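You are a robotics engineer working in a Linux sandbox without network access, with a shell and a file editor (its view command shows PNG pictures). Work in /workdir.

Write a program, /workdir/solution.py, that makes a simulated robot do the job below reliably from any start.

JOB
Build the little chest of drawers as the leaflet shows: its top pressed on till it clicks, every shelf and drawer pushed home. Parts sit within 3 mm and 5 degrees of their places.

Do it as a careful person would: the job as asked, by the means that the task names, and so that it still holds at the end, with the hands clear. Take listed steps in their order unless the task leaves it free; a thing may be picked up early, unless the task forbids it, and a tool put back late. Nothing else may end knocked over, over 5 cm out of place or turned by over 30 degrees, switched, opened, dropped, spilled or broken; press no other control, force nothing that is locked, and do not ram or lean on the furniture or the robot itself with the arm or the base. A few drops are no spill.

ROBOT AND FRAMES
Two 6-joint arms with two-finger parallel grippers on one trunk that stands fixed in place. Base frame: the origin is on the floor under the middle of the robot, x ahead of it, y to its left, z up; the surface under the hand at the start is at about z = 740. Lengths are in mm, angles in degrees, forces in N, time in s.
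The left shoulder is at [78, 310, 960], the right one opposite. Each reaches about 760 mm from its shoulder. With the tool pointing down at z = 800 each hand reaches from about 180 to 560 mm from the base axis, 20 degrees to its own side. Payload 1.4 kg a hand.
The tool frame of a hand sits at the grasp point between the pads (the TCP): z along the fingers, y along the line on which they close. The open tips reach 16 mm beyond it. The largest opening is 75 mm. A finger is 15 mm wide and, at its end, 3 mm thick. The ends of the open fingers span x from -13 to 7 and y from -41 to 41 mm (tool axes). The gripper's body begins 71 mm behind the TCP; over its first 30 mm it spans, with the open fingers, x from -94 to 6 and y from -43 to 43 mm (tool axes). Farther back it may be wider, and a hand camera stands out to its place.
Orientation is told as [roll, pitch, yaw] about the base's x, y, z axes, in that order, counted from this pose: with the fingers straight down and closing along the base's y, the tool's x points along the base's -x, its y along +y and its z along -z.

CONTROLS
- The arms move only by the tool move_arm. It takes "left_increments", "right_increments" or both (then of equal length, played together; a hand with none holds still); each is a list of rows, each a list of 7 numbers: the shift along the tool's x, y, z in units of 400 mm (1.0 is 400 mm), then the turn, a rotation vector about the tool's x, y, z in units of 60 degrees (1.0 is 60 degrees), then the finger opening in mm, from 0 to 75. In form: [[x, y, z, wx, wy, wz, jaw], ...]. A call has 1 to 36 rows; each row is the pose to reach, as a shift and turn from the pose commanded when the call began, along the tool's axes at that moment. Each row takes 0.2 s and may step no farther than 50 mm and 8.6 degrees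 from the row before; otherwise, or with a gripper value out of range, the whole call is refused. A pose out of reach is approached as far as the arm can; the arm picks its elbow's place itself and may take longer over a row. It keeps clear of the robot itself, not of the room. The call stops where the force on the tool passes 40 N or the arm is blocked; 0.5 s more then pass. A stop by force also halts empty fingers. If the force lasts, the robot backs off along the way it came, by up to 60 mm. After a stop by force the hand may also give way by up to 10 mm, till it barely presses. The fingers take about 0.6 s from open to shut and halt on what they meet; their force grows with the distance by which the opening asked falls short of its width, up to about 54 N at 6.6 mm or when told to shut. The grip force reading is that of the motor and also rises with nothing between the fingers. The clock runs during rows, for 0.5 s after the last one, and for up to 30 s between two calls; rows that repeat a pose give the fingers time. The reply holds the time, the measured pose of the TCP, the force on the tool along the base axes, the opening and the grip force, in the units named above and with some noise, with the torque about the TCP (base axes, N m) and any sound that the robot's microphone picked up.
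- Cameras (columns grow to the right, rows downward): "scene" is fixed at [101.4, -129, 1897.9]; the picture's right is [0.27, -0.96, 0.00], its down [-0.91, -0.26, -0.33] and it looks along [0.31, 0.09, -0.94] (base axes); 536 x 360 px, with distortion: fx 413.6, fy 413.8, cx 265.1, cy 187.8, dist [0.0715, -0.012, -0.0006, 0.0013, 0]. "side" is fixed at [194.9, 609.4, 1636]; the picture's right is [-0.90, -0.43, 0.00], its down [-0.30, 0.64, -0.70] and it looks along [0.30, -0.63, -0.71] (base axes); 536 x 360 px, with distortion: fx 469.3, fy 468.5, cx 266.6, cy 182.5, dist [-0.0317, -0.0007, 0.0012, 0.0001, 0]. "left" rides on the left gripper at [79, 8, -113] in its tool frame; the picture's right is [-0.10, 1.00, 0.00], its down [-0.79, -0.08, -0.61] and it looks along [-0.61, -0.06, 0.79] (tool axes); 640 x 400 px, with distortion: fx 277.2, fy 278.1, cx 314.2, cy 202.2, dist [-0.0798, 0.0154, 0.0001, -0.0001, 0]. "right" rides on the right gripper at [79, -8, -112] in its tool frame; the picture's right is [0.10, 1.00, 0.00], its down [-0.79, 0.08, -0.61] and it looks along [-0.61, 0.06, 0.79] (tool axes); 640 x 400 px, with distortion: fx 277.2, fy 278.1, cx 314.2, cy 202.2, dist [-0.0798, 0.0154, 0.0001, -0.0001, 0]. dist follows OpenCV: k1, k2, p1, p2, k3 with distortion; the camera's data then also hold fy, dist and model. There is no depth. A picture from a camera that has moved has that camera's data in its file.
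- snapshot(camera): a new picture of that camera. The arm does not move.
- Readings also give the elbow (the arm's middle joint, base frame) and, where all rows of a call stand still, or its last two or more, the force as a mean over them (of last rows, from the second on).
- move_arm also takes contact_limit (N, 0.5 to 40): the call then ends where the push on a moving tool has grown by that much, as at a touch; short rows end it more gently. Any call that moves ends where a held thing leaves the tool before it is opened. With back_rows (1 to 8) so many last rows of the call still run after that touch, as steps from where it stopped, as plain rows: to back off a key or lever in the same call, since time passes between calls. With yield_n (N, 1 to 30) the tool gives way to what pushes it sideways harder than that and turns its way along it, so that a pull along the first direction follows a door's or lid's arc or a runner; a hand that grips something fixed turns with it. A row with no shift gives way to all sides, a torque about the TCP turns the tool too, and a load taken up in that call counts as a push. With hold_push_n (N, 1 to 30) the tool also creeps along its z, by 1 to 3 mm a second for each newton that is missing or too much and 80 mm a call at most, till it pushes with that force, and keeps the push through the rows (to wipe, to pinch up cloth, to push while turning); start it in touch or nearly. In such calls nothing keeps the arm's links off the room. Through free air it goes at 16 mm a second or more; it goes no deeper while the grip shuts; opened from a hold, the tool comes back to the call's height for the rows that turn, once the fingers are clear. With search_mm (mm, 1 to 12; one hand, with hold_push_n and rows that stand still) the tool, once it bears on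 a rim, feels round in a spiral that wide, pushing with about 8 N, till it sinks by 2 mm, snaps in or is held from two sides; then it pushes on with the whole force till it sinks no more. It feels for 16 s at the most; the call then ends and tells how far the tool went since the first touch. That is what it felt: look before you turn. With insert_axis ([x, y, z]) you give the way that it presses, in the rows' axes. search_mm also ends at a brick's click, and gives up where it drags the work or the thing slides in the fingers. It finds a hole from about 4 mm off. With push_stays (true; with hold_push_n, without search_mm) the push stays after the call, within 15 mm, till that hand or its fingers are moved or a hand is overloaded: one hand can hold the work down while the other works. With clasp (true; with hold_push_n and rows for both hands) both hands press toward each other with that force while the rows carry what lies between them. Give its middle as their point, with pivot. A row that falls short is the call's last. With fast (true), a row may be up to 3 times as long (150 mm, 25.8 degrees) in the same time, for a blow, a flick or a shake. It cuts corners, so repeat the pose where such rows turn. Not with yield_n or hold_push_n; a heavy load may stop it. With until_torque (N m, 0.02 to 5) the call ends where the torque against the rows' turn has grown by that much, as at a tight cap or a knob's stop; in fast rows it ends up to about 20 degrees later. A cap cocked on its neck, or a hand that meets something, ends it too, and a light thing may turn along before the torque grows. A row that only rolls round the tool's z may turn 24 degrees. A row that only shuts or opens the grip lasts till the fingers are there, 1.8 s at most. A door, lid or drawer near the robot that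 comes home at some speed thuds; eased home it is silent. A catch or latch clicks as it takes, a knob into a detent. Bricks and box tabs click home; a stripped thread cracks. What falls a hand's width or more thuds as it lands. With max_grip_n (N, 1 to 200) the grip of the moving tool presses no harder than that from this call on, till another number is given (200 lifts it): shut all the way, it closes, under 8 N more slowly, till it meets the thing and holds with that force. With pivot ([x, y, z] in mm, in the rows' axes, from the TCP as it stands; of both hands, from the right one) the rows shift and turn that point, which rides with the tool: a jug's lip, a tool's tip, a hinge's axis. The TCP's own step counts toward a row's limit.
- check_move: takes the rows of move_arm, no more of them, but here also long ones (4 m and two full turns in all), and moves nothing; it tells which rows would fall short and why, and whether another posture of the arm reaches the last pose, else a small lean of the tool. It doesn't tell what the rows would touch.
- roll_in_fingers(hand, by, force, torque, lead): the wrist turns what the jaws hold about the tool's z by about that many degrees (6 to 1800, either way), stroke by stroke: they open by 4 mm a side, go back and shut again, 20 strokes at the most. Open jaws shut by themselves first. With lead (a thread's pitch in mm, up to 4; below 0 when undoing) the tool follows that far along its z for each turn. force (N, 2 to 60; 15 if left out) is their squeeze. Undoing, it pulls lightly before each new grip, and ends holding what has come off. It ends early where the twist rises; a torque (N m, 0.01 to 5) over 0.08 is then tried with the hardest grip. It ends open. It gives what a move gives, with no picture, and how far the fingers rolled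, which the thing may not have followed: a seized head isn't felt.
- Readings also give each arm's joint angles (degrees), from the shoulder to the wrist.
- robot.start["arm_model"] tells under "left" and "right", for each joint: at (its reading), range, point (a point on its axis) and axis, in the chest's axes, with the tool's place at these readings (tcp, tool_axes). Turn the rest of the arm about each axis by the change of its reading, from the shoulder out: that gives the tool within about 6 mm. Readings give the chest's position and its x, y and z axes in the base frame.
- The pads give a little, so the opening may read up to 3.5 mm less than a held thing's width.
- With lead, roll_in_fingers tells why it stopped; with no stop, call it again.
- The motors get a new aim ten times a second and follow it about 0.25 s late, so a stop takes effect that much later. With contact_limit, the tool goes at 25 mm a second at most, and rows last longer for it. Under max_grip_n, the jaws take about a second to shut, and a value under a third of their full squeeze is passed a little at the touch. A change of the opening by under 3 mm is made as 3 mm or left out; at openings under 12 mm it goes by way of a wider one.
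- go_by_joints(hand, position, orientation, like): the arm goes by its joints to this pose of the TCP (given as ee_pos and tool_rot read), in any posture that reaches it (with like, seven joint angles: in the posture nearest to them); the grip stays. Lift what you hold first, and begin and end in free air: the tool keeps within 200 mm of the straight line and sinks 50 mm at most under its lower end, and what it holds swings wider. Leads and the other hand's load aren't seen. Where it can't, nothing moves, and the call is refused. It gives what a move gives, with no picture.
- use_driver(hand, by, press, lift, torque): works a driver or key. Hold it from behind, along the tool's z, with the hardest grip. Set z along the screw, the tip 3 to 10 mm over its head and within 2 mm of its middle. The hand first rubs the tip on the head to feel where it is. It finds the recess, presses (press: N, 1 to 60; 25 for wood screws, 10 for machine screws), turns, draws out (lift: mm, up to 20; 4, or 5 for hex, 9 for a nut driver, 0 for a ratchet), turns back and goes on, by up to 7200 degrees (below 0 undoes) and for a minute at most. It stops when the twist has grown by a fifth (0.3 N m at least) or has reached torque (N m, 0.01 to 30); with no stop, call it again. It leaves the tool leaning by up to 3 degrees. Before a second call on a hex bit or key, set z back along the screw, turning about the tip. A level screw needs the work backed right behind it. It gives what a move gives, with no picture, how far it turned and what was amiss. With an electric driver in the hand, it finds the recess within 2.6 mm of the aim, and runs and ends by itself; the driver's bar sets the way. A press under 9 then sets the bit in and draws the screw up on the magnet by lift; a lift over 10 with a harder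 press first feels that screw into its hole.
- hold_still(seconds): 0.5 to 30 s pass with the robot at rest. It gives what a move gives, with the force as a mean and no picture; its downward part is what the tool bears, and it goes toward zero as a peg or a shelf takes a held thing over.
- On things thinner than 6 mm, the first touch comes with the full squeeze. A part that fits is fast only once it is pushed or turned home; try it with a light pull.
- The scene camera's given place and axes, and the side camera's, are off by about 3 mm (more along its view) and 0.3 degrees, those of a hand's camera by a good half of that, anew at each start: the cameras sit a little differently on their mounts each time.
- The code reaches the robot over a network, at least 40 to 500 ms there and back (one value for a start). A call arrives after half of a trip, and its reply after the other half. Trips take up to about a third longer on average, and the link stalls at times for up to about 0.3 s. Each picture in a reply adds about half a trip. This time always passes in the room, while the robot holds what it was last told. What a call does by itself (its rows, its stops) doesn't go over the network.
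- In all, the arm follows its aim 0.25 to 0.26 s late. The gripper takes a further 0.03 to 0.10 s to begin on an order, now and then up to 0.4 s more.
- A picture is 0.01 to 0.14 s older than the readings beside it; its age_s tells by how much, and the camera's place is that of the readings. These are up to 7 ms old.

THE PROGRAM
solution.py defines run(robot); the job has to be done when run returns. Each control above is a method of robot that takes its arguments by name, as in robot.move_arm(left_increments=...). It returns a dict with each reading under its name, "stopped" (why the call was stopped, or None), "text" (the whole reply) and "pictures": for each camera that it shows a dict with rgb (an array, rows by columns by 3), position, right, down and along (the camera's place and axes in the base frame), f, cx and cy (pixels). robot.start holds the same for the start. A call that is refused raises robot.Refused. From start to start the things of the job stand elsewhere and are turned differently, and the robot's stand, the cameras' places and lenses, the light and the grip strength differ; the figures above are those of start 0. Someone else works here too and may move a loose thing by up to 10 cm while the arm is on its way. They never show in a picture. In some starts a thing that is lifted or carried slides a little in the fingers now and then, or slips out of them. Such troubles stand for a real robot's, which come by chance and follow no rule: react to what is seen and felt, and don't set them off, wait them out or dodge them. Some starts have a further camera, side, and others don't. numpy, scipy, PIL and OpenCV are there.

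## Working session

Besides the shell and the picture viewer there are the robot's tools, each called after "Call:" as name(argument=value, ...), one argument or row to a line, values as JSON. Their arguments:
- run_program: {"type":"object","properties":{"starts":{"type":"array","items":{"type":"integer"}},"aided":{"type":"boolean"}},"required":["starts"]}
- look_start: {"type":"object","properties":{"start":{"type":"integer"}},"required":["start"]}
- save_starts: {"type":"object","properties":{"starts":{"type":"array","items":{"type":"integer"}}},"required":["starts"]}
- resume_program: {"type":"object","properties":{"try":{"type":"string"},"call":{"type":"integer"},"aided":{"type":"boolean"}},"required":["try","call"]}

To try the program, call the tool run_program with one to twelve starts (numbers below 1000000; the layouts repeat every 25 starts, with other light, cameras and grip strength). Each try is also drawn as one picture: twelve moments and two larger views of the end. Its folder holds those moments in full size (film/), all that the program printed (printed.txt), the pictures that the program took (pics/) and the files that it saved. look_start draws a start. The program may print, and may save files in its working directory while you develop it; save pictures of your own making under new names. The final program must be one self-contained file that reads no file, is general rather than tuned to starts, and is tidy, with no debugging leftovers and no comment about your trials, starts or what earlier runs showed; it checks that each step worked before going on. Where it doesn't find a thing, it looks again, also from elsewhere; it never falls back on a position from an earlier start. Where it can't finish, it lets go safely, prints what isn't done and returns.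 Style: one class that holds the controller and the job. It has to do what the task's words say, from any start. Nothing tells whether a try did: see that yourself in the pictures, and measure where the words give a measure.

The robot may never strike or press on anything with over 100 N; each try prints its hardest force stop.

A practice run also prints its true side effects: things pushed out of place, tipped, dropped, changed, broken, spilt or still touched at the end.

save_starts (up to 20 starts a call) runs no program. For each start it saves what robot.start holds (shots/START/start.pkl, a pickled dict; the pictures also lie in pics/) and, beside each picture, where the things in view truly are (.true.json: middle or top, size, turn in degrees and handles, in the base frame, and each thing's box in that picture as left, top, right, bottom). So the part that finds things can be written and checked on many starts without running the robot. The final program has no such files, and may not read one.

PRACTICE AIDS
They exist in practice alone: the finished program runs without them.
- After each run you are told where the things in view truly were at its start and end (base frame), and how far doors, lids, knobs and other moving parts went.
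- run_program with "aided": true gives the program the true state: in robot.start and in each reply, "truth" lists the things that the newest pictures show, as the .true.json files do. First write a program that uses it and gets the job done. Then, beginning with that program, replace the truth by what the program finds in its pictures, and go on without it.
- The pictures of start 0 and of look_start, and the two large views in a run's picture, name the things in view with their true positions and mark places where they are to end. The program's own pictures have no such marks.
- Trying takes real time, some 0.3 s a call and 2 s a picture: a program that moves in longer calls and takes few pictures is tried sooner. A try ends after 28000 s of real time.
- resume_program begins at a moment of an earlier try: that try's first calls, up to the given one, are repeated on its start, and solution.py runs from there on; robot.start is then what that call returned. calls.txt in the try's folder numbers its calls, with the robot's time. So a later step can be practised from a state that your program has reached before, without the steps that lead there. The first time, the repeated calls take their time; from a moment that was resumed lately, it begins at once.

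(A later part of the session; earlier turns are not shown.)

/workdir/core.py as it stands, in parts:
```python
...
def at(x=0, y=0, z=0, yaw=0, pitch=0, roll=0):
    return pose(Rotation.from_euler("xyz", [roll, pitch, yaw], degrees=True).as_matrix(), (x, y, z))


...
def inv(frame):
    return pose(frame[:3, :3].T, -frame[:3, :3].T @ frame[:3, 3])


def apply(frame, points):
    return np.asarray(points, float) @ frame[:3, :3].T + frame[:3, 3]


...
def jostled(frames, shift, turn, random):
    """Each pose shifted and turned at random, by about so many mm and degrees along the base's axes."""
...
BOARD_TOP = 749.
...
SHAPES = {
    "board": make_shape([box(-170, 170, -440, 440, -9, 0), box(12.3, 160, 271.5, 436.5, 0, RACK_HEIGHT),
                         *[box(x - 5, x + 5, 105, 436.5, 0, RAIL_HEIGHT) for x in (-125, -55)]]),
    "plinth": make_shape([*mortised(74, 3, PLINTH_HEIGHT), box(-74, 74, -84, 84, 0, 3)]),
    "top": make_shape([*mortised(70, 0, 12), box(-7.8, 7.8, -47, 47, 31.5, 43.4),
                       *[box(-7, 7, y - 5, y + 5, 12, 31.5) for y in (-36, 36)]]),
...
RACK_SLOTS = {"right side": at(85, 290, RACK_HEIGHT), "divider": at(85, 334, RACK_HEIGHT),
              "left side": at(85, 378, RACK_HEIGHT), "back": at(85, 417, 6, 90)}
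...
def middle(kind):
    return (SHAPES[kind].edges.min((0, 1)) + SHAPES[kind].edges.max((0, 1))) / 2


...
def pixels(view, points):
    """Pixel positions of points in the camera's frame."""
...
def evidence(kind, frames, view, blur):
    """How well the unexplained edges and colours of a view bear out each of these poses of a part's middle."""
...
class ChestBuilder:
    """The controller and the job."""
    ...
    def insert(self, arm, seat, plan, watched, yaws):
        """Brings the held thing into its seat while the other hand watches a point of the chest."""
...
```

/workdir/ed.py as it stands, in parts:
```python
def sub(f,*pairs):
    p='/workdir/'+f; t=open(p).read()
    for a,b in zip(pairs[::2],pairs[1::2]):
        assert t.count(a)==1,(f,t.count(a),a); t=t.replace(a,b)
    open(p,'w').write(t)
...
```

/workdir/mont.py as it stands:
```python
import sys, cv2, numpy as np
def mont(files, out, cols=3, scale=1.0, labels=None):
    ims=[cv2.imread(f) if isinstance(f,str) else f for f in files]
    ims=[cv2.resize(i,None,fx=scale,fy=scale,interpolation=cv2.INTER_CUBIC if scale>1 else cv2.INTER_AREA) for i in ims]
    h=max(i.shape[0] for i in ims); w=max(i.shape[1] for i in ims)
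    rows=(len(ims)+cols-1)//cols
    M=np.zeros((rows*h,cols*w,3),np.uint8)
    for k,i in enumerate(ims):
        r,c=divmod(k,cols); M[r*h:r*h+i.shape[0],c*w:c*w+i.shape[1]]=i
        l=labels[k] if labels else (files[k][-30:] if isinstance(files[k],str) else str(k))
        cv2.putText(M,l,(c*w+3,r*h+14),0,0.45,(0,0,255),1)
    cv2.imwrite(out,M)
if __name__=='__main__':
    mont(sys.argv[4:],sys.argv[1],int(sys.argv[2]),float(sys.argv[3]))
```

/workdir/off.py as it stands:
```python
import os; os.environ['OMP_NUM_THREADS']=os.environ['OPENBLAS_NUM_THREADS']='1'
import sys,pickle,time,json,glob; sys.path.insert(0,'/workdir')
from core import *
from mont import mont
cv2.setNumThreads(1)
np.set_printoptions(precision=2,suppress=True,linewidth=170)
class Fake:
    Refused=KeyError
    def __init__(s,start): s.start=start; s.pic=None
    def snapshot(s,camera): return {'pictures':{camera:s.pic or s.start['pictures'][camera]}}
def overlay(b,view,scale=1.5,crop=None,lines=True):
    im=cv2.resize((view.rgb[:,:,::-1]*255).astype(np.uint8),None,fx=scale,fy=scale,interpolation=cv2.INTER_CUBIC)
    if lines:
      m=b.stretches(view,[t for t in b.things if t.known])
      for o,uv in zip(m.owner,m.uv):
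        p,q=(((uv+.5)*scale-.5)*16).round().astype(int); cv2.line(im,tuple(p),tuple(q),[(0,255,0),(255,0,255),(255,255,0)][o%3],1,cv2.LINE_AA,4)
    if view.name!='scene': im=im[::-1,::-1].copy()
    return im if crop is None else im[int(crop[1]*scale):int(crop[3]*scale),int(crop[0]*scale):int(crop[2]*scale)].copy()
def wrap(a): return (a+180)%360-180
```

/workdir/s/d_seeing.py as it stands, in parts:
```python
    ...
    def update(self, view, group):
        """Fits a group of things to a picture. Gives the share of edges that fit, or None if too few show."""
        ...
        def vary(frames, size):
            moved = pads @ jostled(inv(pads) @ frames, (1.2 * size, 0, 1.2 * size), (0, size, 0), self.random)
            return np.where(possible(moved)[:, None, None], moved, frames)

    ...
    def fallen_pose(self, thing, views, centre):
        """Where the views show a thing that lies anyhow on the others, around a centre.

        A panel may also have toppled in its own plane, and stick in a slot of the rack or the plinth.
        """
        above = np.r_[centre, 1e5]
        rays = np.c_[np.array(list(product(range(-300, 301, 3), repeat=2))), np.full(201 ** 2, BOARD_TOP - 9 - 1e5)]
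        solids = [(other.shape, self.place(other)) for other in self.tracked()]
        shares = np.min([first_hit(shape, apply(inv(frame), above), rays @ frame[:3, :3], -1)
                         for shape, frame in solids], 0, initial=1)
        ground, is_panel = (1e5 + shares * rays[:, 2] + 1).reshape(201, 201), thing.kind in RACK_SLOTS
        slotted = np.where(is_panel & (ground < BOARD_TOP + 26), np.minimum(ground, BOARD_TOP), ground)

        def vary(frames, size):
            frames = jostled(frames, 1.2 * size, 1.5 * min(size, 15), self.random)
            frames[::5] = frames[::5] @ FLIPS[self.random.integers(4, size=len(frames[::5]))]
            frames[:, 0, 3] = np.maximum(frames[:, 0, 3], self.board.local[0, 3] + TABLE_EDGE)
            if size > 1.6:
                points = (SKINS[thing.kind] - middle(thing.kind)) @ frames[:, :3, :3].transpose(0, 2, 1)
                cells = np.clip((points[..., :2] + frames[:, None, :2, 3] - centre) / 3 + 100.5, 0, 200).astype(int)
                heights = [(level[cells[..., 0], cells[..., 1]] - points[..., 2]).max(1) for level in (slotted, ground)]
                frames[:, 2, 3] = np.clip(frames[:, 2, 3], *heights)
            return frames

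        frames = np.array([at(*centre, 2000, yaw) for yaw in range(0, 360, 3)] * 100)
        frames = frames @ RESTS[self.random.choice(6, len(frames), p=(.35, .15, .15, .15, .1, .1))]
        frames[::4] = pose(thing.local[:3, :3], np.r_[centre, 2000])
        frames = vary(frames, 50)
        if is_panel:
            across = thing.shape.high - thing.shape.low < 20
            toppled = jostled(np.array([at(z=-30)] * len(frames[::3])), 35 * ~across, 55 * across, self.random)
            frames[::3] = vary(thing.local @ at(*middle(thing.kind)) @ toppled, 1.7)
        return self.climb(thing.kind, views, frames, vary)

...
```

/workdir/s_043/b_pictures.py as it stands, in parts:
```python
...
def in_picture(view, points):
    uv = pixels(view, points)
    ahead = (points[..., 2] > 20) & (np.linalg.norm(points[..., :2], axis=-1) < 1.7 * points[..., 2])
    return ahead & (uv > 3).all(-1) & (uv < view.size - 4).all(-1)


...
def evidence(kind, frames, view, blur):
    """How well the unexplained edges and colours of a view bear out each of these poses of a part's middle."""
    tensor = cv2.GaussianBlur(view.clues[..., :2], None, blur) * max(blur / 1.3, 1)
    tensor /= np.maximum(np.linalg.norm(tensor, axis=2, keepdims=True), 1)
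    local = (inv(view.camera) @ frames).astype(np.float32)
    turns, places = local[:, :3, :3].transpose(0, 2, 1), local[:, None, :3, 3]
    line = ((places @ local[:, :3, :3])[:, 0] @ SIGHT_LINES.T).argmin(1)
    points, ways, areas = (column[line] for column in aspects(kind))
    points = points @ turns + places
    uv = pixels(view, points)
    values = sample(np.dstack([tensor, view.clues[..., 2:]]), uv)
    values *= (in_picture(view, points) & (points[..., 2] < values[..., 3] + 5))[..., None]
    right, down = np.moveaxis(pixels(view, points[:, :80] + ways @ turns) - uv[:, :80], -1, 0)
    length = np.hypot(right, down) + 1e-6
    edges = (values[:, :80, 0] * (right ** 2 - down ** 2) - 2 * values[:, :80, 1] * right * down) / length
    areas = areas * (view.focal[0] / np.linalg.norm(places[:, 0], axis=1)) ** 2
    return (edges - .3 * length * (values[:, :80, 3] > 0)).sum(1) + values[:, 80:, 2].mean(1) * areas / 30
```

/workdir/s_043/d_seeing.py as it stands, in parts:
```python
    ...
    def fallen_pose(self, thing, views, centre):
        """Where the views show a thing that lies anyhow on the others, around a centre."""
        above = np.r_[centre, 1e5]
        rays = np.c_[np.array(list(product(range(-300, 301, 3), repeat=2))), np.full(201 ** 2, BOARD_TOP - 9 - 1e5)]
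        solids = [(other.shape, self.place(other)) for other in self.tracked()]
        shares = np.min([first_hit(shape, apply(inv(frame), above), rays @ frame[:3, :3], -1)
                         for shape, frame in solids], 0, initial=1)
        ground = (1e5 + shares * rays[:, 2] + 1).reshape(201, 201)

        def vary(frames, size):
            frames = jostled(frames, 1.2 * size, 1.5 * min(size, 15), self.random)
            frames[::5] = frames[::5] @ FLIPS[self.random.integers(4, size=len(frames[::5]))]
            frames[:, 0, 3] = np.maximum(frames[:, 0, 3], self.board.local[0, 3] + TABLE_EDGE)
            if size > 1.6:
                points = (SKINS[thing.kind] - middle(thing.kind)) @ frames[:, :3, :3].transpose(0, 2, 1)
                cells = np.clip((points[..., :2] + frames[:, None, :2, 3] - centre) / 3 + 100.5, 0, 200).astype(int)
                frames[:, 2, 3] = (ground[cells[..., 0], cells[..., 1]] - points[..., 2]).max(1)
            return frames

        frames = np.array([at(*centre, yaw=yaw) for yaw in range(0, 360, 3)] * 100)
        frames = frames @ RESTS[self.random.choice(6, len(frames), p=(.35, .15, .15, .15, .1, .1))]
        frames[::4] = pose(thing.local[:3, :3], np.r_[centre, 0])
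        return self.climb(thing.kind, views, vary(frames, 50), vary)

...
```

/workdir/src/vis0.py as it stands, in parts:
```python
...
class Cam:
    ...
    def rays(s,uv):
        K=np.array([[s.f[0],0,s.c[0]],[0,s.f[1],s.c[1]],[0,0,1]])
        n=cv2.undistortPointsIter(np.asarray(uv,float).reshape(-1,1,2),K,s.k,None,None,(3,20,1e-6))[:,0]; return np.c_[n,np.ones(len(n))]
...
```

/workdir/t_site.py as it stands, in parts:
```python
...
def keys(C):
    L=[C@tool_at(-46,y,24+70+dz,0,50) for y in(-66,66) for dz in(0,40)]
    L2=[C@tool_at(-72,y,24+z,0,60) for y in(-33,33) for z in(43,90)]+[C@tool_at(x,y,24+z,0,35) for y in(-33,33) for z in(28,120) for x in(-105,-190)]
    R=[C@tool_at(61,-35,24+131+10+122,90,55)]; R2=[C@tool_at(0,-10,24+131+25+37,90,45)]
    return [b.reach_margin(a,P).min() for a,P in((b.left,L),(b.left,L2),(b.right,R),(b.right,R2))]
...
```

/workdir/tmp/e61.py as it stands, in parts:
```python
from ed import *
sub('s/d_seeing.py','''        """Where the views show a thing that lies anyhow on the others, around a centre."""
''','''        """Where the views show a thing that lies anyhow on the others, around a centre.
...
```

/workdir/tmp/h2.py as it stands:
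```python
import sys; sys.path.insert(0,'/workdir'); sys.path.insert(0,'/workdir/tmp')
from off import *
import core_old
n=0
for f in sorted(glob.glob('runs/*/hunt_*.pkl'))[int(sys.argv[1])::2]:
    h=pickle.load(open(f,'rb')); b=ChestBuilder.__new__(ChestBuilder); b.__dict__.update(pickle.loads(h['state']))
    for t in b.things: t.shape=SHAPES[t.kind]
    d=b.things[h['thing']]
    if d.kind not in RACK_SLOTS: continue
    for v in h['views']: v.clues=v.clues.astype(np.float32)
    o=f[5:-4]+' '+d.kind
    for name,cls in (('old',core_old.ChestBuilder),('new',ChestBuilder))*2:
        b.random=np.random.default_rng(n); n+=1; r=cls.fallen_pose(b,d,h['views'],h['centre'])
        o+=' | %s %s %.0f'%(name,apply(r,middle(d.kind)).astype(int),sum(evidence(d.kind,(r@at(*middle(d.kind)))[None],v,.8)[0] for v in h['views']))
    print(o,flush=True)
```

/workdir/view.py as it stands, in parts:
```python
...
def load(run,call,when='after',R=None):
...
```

```bash
cd /workdir; ls runs/043_start2256/pics | grep png | sed -n '125,150p' | tr '\n' ' '; echo; ls runs/043_start2257/pics | grep png | sed -n '95,130p' | tr '\n' ' '
```

```text
324_left.png 325_right.png 329_left.png 330_right.png 333_left.png 337_right.png 339_right.png 341_right.png 343_right.png 345_right.png 348_right.png 350_left.png 351_right.png 354_left.png 356_left.png 361_left.png 363_right.png 366_left.png 367_right.png 370_left.png 371_right.png 373_left.png 374_right.png 377_left.png 378_right.png 380_left.png 
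267_left.png 270_right.png 271_left.png 282_right.png 283_left.png 286_left.png 288_left.png 295_left.png 301_left.png 303_left.png 305_left.png 310_left.png 313_right.png 315_left.png 316_right.png 319_left.png 320_right.png 322_left.png 323_right.png 327_left.png 328_right.png 330_left.png 334_right.png 336_right.png 338_right.png 340_right.png 342_right.png 344_left.png 345_right.png 349_left.png 351_left.png 356_left.png 362_left.png 364_left.png 366_left.png 372_left.png 
```

```bash
cd /workdir; a=runs/043_start2256/pics; b=runs/043_start2257/pics; ls $a | grep png | sed -n '88,104p' | tr '\n' ' '; echo; ls $b | grep png | sed -n '80,96p' | tr '\n' ' '; python mont.py tmp/a.png 3 0.8 $a/250_*.png $a/249_*.png $a/255_*.png $b/238_*.png $b/239_*.png $b/242_*.png
```

```text
234_left.png 236_right.png 237_left.png 241_right.png 242_left.png 245_right.png 246_left.png 249_right.png 250_left.png 254_right.png 255_left.png 258_right.png 260_right.png 267_right.png 269_left.png 271_right.png 272_left.png 
233_right.png 235_left.png 237_right.png 238_left.png 242_right.png 243_left.png 245_right.png 246_left.png 250_right.png 251_left.png 255_right.png 257_right.png 262_right.png 264_left.png 266_right.png 267_left.png 270_right.png [ WARN:0@0.036] global loadsave.cpp:275 findDecoder imread_('runs/043_start2257/pics/239_*.png'): can't open/read file: check file path/integrity
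Traceback (most recent call last):
  File "/workdir/mont.py", line 14, in <module>
    mont(sys.argv[4:],sys.argv[1],int(sys.argv[2]),float(sys.argv[3]))
    ~~~~^^^^^^^^^^^^^^^^^^^^^^^^^^^^^^^^^^^^^^^^^^^^^^^^^^^^^^^^^^^^^^
  File "/workdir/mont.py", line 4, in mont
    ims=[cv2.resize(i,None,fx=scale,fy=scale,interpolation=cv2.INTER_CUBIC if scale>1 else cv2.INTER_AREA) for i in ims]
         ~~~~~~~~~~^^^^^^^^^^^^^^^^^^^^^^^^^^^^^^^^^^^^^^^^^^^^^^^^^^^^^^^^^^^^^^^^^^^^^^^^^^^^^^^^^^^^^^^
cv2.error: OpenCV(4.12.0) /io/opencv/modules/imgproc/src/resize.cpp:4208: error: (-215:Assertion failed) !ssize.empty() in function 'resize'
```

View /workdir/tmp/a.png

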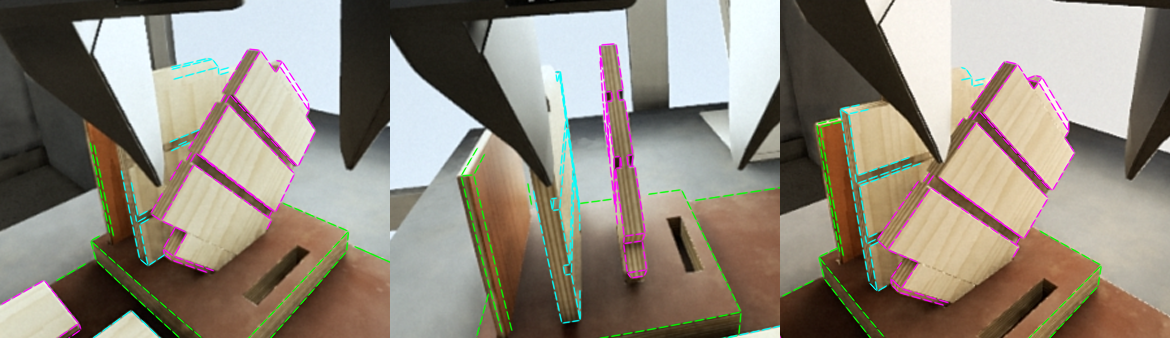

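```bash
cd /workdir; a=runs/043_start2256/pics; b=runs/043_start2257/pics; python mont.py tmp/a.png 3 0.8 $a/254_*.png $a/255_*.png $a/269_*.png $b/250_*.png $b/251_*.png $b/264_*.png
```

```text
(no output)
```

View /workdir/tmp/a.png

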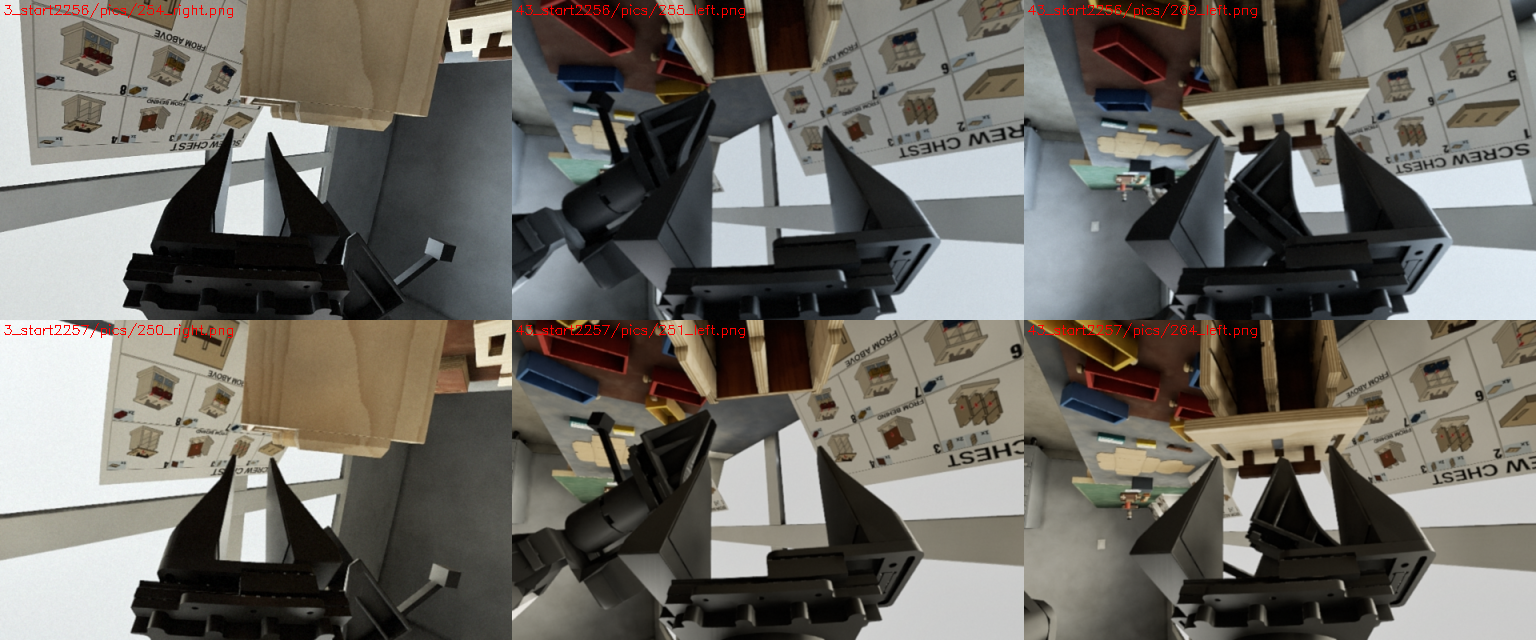

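```bash
cd /workdir; grep -n "FACING" s/*.py; cat > tmp/e62.py <<'EOF'
from ed import *
sub('s/d_seeing.py','''        ground, is_panel = (1e5 + shares * rays[:, 2] + 1).reshape(201, 201), thing.kind in RACK_SLOTS
        slotted = np.where(is_panel & (ground < BOARD_TOP + 26), np.minimum(ground, BOARD_TOP), ground)
''','''        ground = (1e5 + shares * rays[:, 2] + 1).reshape(201, 201)
        slotted = np.where(ground < BOARD_TOP + 26, np.minimum(ground, BOARD_TOP), ground)
        is_panel, across = thing.kind in RACK_SLOTS, thing.shape.high - thing.shape.low < 20
''')
sub('s/d_seeing.py','''                heights = [(level[cells[..., 0], cells[..., 1]] - points[..., 2]).max(1) for level in (slotted, ground)]
                frames[:, 2, 3] = np.clip(frames[:, 2, 3], *heights)
''','''                low, high = ((level[cells[..., 0], cells[..., 1]] - points[..., 2]).max(1) for level in (slotted, ground))
                on_edge = is_panel & (np.abs(frames[:, 2, :3] @ across) < .2)
                frames[:, 2, 3] = np.where(on_edge, np.clip(frames[:, 2, 3], low, high), high)
''')
sub('s/d_seeing.py','''            across = thing.shape.high - thing.shape.low < 20
            toppled = jostled(np.array([at(z=-30)] * len(frames[::3])), 35 * ~across, 55 * across, self.random)
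            frames[::3] = vary(thing.local @ at(*middle(thing.kind)) @ toppled, 1.7)
''','''            toppled = jostled(np.array([at(z=-30)] * 4000), 35 * ~across, 55 * across, self.random)
            frames = np.concatenate([frames, vary(thing.local @ at(*middle(thing.kind)) @ toppled, 1.7)])
''')
sub('s/b_pictures.py','''    areas = areas * (view.focal[0] / np.linalg.norm(places[:, 0], axis=1)) ** 2
''','''    distances = np.linalg.norm(places[:, 0], axis=1)
    areas = areas * (view.focal[0] / distances) ** 2 * (distances > 90)
''')
EOF
PYTHONPATH=$PYTHONPATH:. python tmp/e62.py; awk 'length>120{print FILENAME": "FNR}' s/*.py; ./build.sh; (OMP_NUM_THREADS=1 timeout 550 python tmp/h2.py 0 > tmp/h2_0.txt 2>&1 &  OMP_NUM_THREADS=1 timeout 550 python tmp/h2.py 1 > tmp/h2_1.txt 2>&1; wait); cat tmp/h2_0.txt tmp/h2_1.txt
```

```text
s/a_geometry.py:244:FACING = {"top": -70, "shelf": -20, "back": 90}  # the headings at which these symmetric parts are best regarded
s/f_hands.py:299:            if thing.kind in FACING:
s/f_hands.py:300:                self.face(thing, FACING[thing.kind])
s/d_seeing.py: 489
024_start1020/hunt_175 back | old [440 157 787] 380 | new [440 157 787] 236 | old [440 157 787] 236 | new [440 157 787] 378
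024_start1022/hunt_129 divider | old [462  20 782] 1253 | new [461  20 782] 1265 | old [462  20 782] 1266 | new [462  20 782] 1269
035_start2179/hunt_142 left side | old [574 -44 830] 241 | new [573 -44 831] 239 | old [574 -44 831] 240 | new [574 -44 830] 242
035_start2184/hunt_121 divider | old [447 -91 982] 4145 | new [556 329 954] 4607 | old [515 321 982] 2860 | new [529 304 971] 1706
024_start1022/hunt_122 divider | old [ 658 -110  797] 247 | new [ 657 -113  797] 248 | old [ 653 -127  798] 242 | new [469 114 883] 711
035_start2184/hunt_130 divider | old [453 207 781] 252 | new [453 207 781] 248 | old [410 223 780] 825 | new [411 223 780] 852
```

```bash
cd /workdir; cat > tmp/h4.py <<'EOF'
import sys; sys.path.insert(0,'/workdir'); sys.path.insert(0,'/workdir/tmp')
from off import *
from mont import mont
f='runs/'+sys.argv[1]+'.pkl'
h=pickle.load(open(f,'rb')); b=ChestBuilder.__new__(ChestBuilder); b.__dict__.update(pickle.loads(h['state']))
for t in b.things: t.shape=SHAPES[t.kind]
d=b.things[h['thing']]
for v in h['views']: v.clues=v.clues.astype(np.float32)
b.random=np.random.default_rng(int(sys.argv[2])); r=b.fallen_pose(d,h['views'],h['centre'])
print(h.keys(),h['centre'],apply(r,middle(d.kind)),[round(float(evidence(d.kind,(r@at(*middle(d.kind)))[None],v,.8)[0])) for v in h['views']])
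ims=[]
for v in h['views']:
    im=np.ascontiguousarray((v.rgb[...,::-1]*255).astype(np.uint8)) if v.rgb.dtype!=np.uint8 else np.ascontiguousarray(v.rgb[...,::-1])
    c=v.clues[...,2]; im2=np.dstack([np.linalg.norm(v.clues[...,:2],axis=2)*200,np.clip(c,0,1)*200,np.clip(-c,0,1)*80]).astype(np.uint8)
    e=apply(inv(v.camera)@r,d.shape.edges); uv=pixels(v,e)
    cv2.polylines(im,uv.round().astype(np.int32),False,(255,0,255),1); ims.append((im,im2))
mont([i[0] for i in ims]+[i[1] for i in ims],'tmp/a.png',len(ims),.6)
EOF
python tmp/h4.py 035_start2184/hunt_121 1
```

```text
dict_keys(['state', 'thing', 'centre', 'truth', 'views']) [526.63 133.03] [540.78 295.95 987.22] [-82, 0, 6578, -64]
```

View /workdir/tmp/a.png

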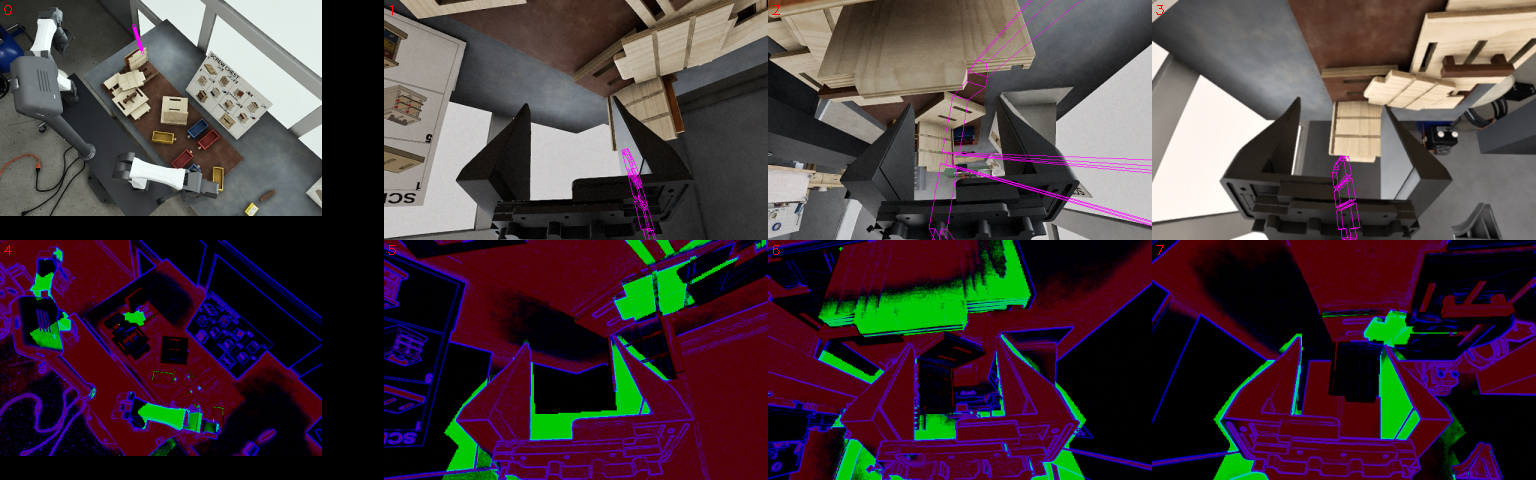

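```bash
cd /workdir; cat > tmp/e63.py <<'EOF'
from ed import *
sub('s/b_pictures.py','''    distances = np.linalg.norm(places[:, 0], axis=1)
    areas = areas * (view.focal[0] / distances) ** 2 * (distances > 90)
''','''    areas = areas * (view.focal[0] / np.maximum(np.linalg.norm(places[:, 0], axis=1), 130)) ** 2
''')
sub('s/b_pictures.py','''    values *= (in_picture(view, points) & (points[..., 2] < values[..., 3] + 5))[..., None]
''','''    shown = in_picture(view, points) & (points[..., 2] < values[..., 3] + 5)
    values *= (shown * np.minimum(points[..., 2] / 80, 1) ** 3)[..., None]  # what is very near must not outweigh all
''')
sub('s/d_seeing.py','''                low, high = ((level[cells[..., 0], cells[..., 1]] - points[..., 2]).max(1) for level in (slotted, ground))
''','''                low, high = ((level[tuple(cells.T)].T - points[..., 2]).max(1) for level in (slotted, ground))
''')
sub('s/a_geometry.py','''FACING = {"top": -70, "shelf": -20, "back": 90}  # the headings at which these symmetric parts are best regarded
''','''FACING = {"top": -70, "shelf": -20, "back": 90, "divider": 0}  # the headings at which to regard symmetric parts
''')
EOF
PYTHONPATH=$PYTHONPATH:. python tmp/e63.py; awk 'length>120{print FILENAME": "FNR}' s/*.py; ./build.sh; sed -n 150,330p s/a_geometry.py; sed -i "s/o=f\[5:-4\]+' '+d.kind/o=f[5:-4]+' '+d.kind+' '+str([t['middle'] if 'middle' in t else t for t in (h['truth'] or []) if d.kind.split()[-1] in t.get('name','')])/" tmp/h2.py; (OMP_NUM_THREADS=1 timeout 550 python tmp/h2.py 0 > tmp/h2_0.txt 2>&1 &  OMP_NUM_THREADS=1 timeout 550 python tmp/h2.py 1 > tmp/h2_1.txt 2>&1; wait); cat tmp/h2_0.txt tmp/h2_1.txt
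```

```text
        spans = found.setdefault(tuple(np.r_[along, foot].round(2)), (along, foot, []))[2]
        spans += [(s, e) for s, e, count in zip(cuts, cuts[1:], filled) if count % 12]
    edges = []
    for along, foot, spans in found.values():
        joined = []
        for start, end in sorted(spans):
            if joined and start < joined[-1][1] + .01:
                joined[-1][1] = max(end, joined[-1][1])
            else:
                joined.append([start, end])
        edges += [(foot + s * along, foot + e * along) for s, e in joined if e - s > 2.4]
    return np.array(edges).reshape(-1, 2, 3)


def first_hit(shape, origin, rays, grow):
    """Where each ray origin + t * ray enters the shape; infinite where it misses."""
    result = np.full(len(rays), np.inf)
    with np.errstate(divide="ignore", invalid="ignore"):
        t0, t1 = (shape.low - grow - origin) / rays, (shape.high + grow - origin) / rays
        near = np.flatnonzero(np.minimum(t0, t1).max(1) < np.maximum(t0, t1).min(1))
        if len(near):
            normals = shape.planes[..., :3]
            slope = (rays[near] @ normals.reshape(-1, 3).T).reshape(len(near), *normals.shape[:2])
            t = -(normals @ origin + shape.planes[..., 3] - grow) / slope
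            enter, leave = np.where(slope < 0, t, -np.inf).max(2), np.where(slope >= 0, t, np.inf).min(2)
            result[near] = np.where((enter < leave) & (leave > 0), enter, np.inf).min(1)
    return result


# ---------------------------------------------------------------- the kit

PITCH = 66.          # from the divider's middle to a side's
PLINTH_HEIGHT = 24.
PANEL_HEIGHT = 130.6  # between the shoulders
GROOVES = (39.2, 84.7)
GROOVE_WIDTH, GROOVE_DEPTH = 7.2, 3.8
BACK_GROOVE = (58., 65.2)
BOARD_TOP = 749.
RACK_HEIGHT, RAIL_HEIGHT = 22., 9.
TABLE_EDGE, LANE = -212., -105.  # across the board; the lane keeps clear of both that edge and the chest


def mortised(half_x, z0, z1):
    ys = [-84, *[y + side * 6.4 for y in (-PITCH, 0, PITCH) for side in (-1, 1)], 84]
    webs = [box(-32.5, 32.5, y0, y1, z0, z1) for y0, y1 in zip(ys[::2], ys[1::2])]
    return [box(-half_x, -32.5, -84, 84, z0, z1), box(32.5, half_x, -84, 84, z0, z1), *webs]


def panel(left, right):
    """An upright, its origin at the lower shoulder; left and right tell which faces have grooves."""
    thick = (-5.75, 5.75)  # as the rounded edges look
    thin = (thick[0] + GROOVE_DEPTH * right, thick[1] - GROOVE_DEPTH * left)
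    zs = [0, *[z + w for z in GROOVES for w in (0, GROOVE_WIDTH)], PANEL_HEIGHT]
    pieces = [box(-57.8, BACK_GROOVE[0], *(thin if i % 2 else thick), zs[i], zs[i + 1]) for i in range(5)]
    if left != right:
        pieces += [box(*BACK_GROOVE, *thin, 0, PANEL_HEIGHT), box(BACK_GROOVE[1], 69.8, *thick, 0, PANEL_HEIGHT)]
    top = PANEL_HEIGHT + 12.8
    return pieces + [np.vstack([box(-32, 32, *thick, -17, 0), box(-30, 30, -4, 4, -20, -20)[::2]]),
                     np.vstack([box(-32, 32, *thick, PANEL_HEIGHT, top - 6.5), box(-29, 29, -3, 3, top, top)[::2]])]


def peg(x0, x1, radius, z):
    return np.array([(x, radius * np.cos(a), z + radius * np.sin(a))
                     for x in (x0, x1) for a in np.arange(8) * np.pi / 4])


SHAPES = {
    "board": make_shape([box(-170, 170, -440, 440, -9, 0), box(12.3, 160, 271.5, 436.5, 0, RACK_HEIGHT),
                         *[box(x - 5, x + 5, 105, 436.5, 0, RAIL_HEIGHT) for x in (-125, -55)]]),
    "plinth": make_shape([*mortised(74, 3, PLINTH_HEIGHT), box(-74, 74, -84, 84, 0, 3)]),
    "top": make_shape([*mortised(70, 0, 12), box(-7.8, 7.8, -47, 47, 31.5, 43.4),
                       *[box(-7, 7, y - 5, y + 5, 12, 31.5) for y in (-36, 36)]]),
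    "left side": make_shape(panel(False, True)),
    "divider": make_shape(panel(True, True)),
    "right side": make_shape(panel(True, False)),
    "back": make_shape([box(-3, 3, -63.1, 63.1, .3, 129.6)]),
    "shelf": make_shape([box(-58, 58, -30, 30, 0, 6)]),
    "drawer": make_shape([box(-57.3, 57.3, -26, 26, 0, 4),
                          box(-57.3, 57.3, -26, -22.5, 4, 38), box(-57.3, 57.3, 22.5, 26, 4, 38),
                          box(-57.3, -50.3, -22.5, 22.5, 4, 38), box(53.2, 57.3, -22.5, 22.5, 4, 38)],
                         [peg(-65, -57, 4, 19), peg(-73, -65, 8, 19)]),
}
DRAWER_BOX = make_shape([], [box(-57, 57, -26, 26, 0, 38)])
KNOB = np.array([(x, 8 * np.cos(a), 19 + 8 * np.sin(a)) for x in (-72.5, -65.5) for a in np.arange(12) * np.pi / 6])
RIM_AND_WITHIN = np.array([list(product(np.linspace(-45, 48, 9), (-y, y), [38])) for y in (24.25, 18)])
# Beside the board the hands keep out of the leaflet behind it and the boxes to its right.
SURROUNDINGS = make_shape([], [np.vstack([box(205, 600, -300, 380, -9, -9), box(340, 600, -300, 380, 380, 380)]),
                               box(-300, 400, -900, -580, -9, 70)])
RACK_SLOTS = {"right side": at(85, 290, RACK_HEIGHT), "divider": at(85, 334, RACK_HEIGHT),
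              "left side": at(85, 378, RACK_HEIGHT), "back": at(85, 417, 6, 90)}
WEIGHTS = {"plinth": 3.5, "top": 1.9, "left side": 1.4, "right side": 1.4, "divider": 1.25, "back": .65, "shelf": .25,
           "drawer": .45}
HANDLE_SPOTS = {"plinth": box(-4, 4, -33, 33, PLINTH_HEIGHT, PLINTH_HEIGHT), "top": box(-3, 3, -33, 33, 43.4, 43.4)}
UPRIGHTS = ("right side", "divider", "left side")
FACING = {"top": -70, "shelf": -20, "back": 90, "divider": 0}  # the headings at which to regard symmetric parts
FACE_HEIGHT = {"board": 0, "plinth": PLINTH_HEIGHT, "top": 12, "shelf": 6, "drawer": 38}

# Places over the board (x, y, z, yaw, lean, roll) from which each hand looks at it.
TOURS = {
    "left": [(-150, 280, 250, -5, 10, 0), (-130, 390, 200, -45, 30, 0), (-80, 270, 250, -80, 15, 12),
             (-130, 240, 140, -40, 45, 15), (-160, 170, 160, 30, 20, -12), (-30, 170, 230, -20, 35, -10),
             (-120, 150, 150, -65, 25, -10)],
    "right": [(-140, -100, 250, 10, 10, 0), (-130, -300, 190, 45, 25, 0), (-40, -280, 200, -45, 5, 10),
              (-30, -220, 170, 0, 12, -10), (-140, 0, 160, -45, 12, 0), (-110, 60, 170, 15, 35, 12),
              (-20, -30, 230, 70, 30, -12)],
}


def grips(opening, width, tools, worth=1):
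    """Tool poses in a part's frame, the better ones first, with the jaws' opening and the width that they shut on."""
    return [SimpleNamespace(tool=tool, opening=opening, width=width, worth=worth) for tool in tools]


TOP_GRIPS = grips(40, 16, [tool_at(0, 0, 39, yaw, lean) for lean in (15, 25, 35, 45, 0) for yaw in (90, -90)])
PLINTH_GRIPS = grips(60, 53, [tool_at(0, y, PLINTH_HEIGHT + 3, yaw, lean)
                              for lean in (10, 0, 20) for y in (-33, 33) for yaw in (0, 180)])
UPRIGHT_GRIPS = grips(32, 12, [tool_at(-46, 0, 70, 0, lean) for lean in (50, 45, 55)])
BACK_GRIPS = grips(40, 6, [tool_at(0, -35, 122, 90, lean) for lean in (64, 60, 68)])
# The hand that fits a part, and its grips for that.
FITTING_GRIPS = {"top": ("right", TOP_GRIPS), "back": ("right", BACK_GRIPS),
                 **dict.fromkeys(UPRIGHTS, ("left", UPRIGHT_GRIPS)),
                 "shelf": ("left", grips(74, 60, [tool_at(-55, 0, 13, 0, lean) for lean in (32, 26, 20)])),
                 "drawer": ("left", grips(72, 52, [tool_at(-47, 0, 28, 0, lean) for lean in (42, 35, 28)]))}
MOVING_GRIPS = {
    "top": TOP_GRIPS,
    "back": grips(30, 6, [tool_at(0, 52, 65, -90, lean) for lean in (55, 50, 60)]),
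    "shelf": grips(74, 60, [tool_at(x, 0, 14, yaw, lean) for lean in (5, 20) for x in (-10, 0) for yaw in (0, 180)]),
    "drawer": [*grips(72, 52, [at(yaw=yaw) @ tool_at(x, 0, 31, 0, lean)
                               for x in (0, -30, 30) for lean in (10, 25, 40, -5) for yaw in (0, 180)]),
               *grips(28, 3.5, [tool_at(x, y, 35, yaw, lean)
                                for x in (0, -25, 25) for y in (-24.2, 24.2) for lean in (10, 25) for yaw in (0, 180)]),
               *grips(30, 4, [tool_at(55.2, 0, 36, yaw, lean) for lean in (10, 25, 40) for yaw in (90, -90)])],
}
# Where else a part may be pinched: the axis and width, the jaws' opening, how far the tips reach past, and the points.
PINCHES = {
    "top": [("z", 12, 36, 14, [*product((-58, 58), (-40, 0, 40), [6]), *product((-45, 45), (-72, 72), [6])])],
    "back": [("x", 6, 30, 12, [*product([0], (-52, 52), (12, 65, 118)), (0, 0, 12), (0, 0, 118)])],
    **dict.fromkeys(UPRIGHTS, [("x", 64, 75, 6, [(0, 0, -11), (0, 0, 141)]),
                               ("y", 12, 36, 12, [*product((-44, 44), [0], (16, 65, 114)), (0, 0, 0), (0, 0, 126)])]),
    "shelf": [*[("y", 60, opening, 3.5, [*product((-45, -20, 0, 20, 45), [0], [3])]) for opening in (74, 66)],
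              ("z", 6, 30, 12, [(-46, 0, 3), (46, 0, 3), (0, -18, 3), (0, 18, 3)])],
    "drawer": [("y", 52, 72, 10, [*product((-40, 0, 40), [0], (12, 26))]),
               ("z", 38, 60, 14, [*product((-35, 0, 35), (-24, 24), [19])]),
               ("y", 3.5, 28, 8, [*product((-30, 30), (-24.2, 24.2), [30])]),
               ("x", 4, 30, 8, [*product([55.2], (-6, 6), [30])])],
}
# Places on the board where a part may be laid to be gripped anew.
STAGES = {**{kind: [slot] for kind, slot in RACK_SLOTS.items()},
          "top": [at(-90, v, RAIL_HEIGHT + 6, -90) for v in (271, 228, 185, 160)],
          "shelf": [at(36, v, RACK_HEIGHT) for v in (312, 356, 398)],
          "drawer": [at(u, v, RAIL_HEIGHT, yaw)
                     for u, yaw in ((-90, -35), (-80, -45), (-90, 35), (-90, 145), (-90, 215))
                     for v in range(165, 380, 40)]}
SPARE_PLACES = [at(u, v, 0, yaw) for v in range(260, -380, -60) for u in (-80, 0, 80) for yaw in range(-180, 180, 45)]


def entry(way, standoff, tips, goal, within, fits, sway, stops, wiggle=None):
    """How a part goes into its seat, all in the seat's frame.

    The stops are poses with the rows to each. The part is looked over at a standoff from the first stop,
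    and then its first tip is lined up at that stop to within so many mm.
    The part has entered once all tips lie where the goal puts them, but for the mm of fits. A part with a
    wiggle is then fed on as far as the hand has room. Sway and wiggle hold x, y, z and yaw.
    """
    return SimpleNamespace(way=np.array(way, float), standoff=standoff, tips=tips, goal=goal, within=within, fits=fits,
                           sway=sway, stops=stops, wiggle=wiggle)


def back_stop(x, y, z, roll):
    return about((0, 63.5, 0), x, y, z, roll=roll)


def upright_stop(x, z, pitch):
    return about((30, 0, -20), x, 0, z, pitch=pitch)


def shelf_stop(x, y, yaw):
    return about((58, 30, 3), x, y, yaw=yaw)


def drawer_entry(before, at_edge, after, pitch):
024_start1020/hunt_175 back [{'name': 'chest back panel', 'centre': [435.0, 155.0, 788.0], 'size': [127.0, 6.0, 130.0], 'yaw': -52.0, 'tilt': 81, 'foot_top_z': [759.0, 816.0]}] | old [440 157 787] 373 | new [439 158 787] 226 | old [440 157 787] 236 | new [440 157 787] 378
024_start1022/hunt_129 divider [{'name': 'chest divider', 'centre': [467.0, 18.0, 782.0], 'size': [12.0, 116.0, 163.0], 'yaw': 172.0, 'tilt': 90, 'foot_top_z': [775.0, 788.0]}] | old [461  20 782] 1262 | new [461  20 782] 1277 | old [461  20 782] 1268 | new [462  20 782] 1271
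035_start2179/hunt_142 left side [{'name': 'chest side', 'centre': [582.0, -47.0, 831.0], 'size': [12.0, 128.0, 163.0], 'yaw': -126.0, 'tilt': 0, 'foot_top_z': [749.0, 912.0]}, {'name': 'chest side', 'centre': [484.0, -199.0, 835.0], 'size': [12.0, 128.0, 163.0], 'yaw': -134.0, 'tilt': 0, 'foot_top_z': [753.0, 916.0]}] | old [574 -44 830] 241 | new [573 -44 831] 239 | old [574 -44 830] 241 | new [574 -44 830] 242
035_start2184/hunt_121 divider [{'name': 'chest divider', 'centre': [405.0, 225.0, 780.0], 'size': [12.0, 116.0, 163.0], 'yaw': 90.0, 'tilt': 91, 'foot_top_z': [769.0, 792.0]}] | old [410 222 781] 309 | new [410 223 780] 307 | old [378 363 785] 153 | new [410 223 780] 307
024_start1022/hunt_122 divider [{'name': 'chest divider', 'centre': [467.0, 18.0, 782.0], 'size': [12.0, 116.0, 163.0], 'yaw': 172.0, 'tilt': 90, 'foot_top_z': [775.0, 788.0]}] | old [ 654 -128  797] 241 | new [ 659 -114  795] 249 | old [449  81 831] 377 | new [ 652 -135  798] 233
035_start2184/hunt_130 divider [{'name': 'chest divider', 'centre': [405.0, 225.0, 780.0], 'size': [12.0, 116.0, 163.0], 'yaw': 90.0, 'tilt': 91, 'foot_top_z': [769.0, 792.0]}] | old [390 373 783] 164 | new [453 207 781] 217 | old [411 223 781] 853 | new [410 223 780] 869
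```

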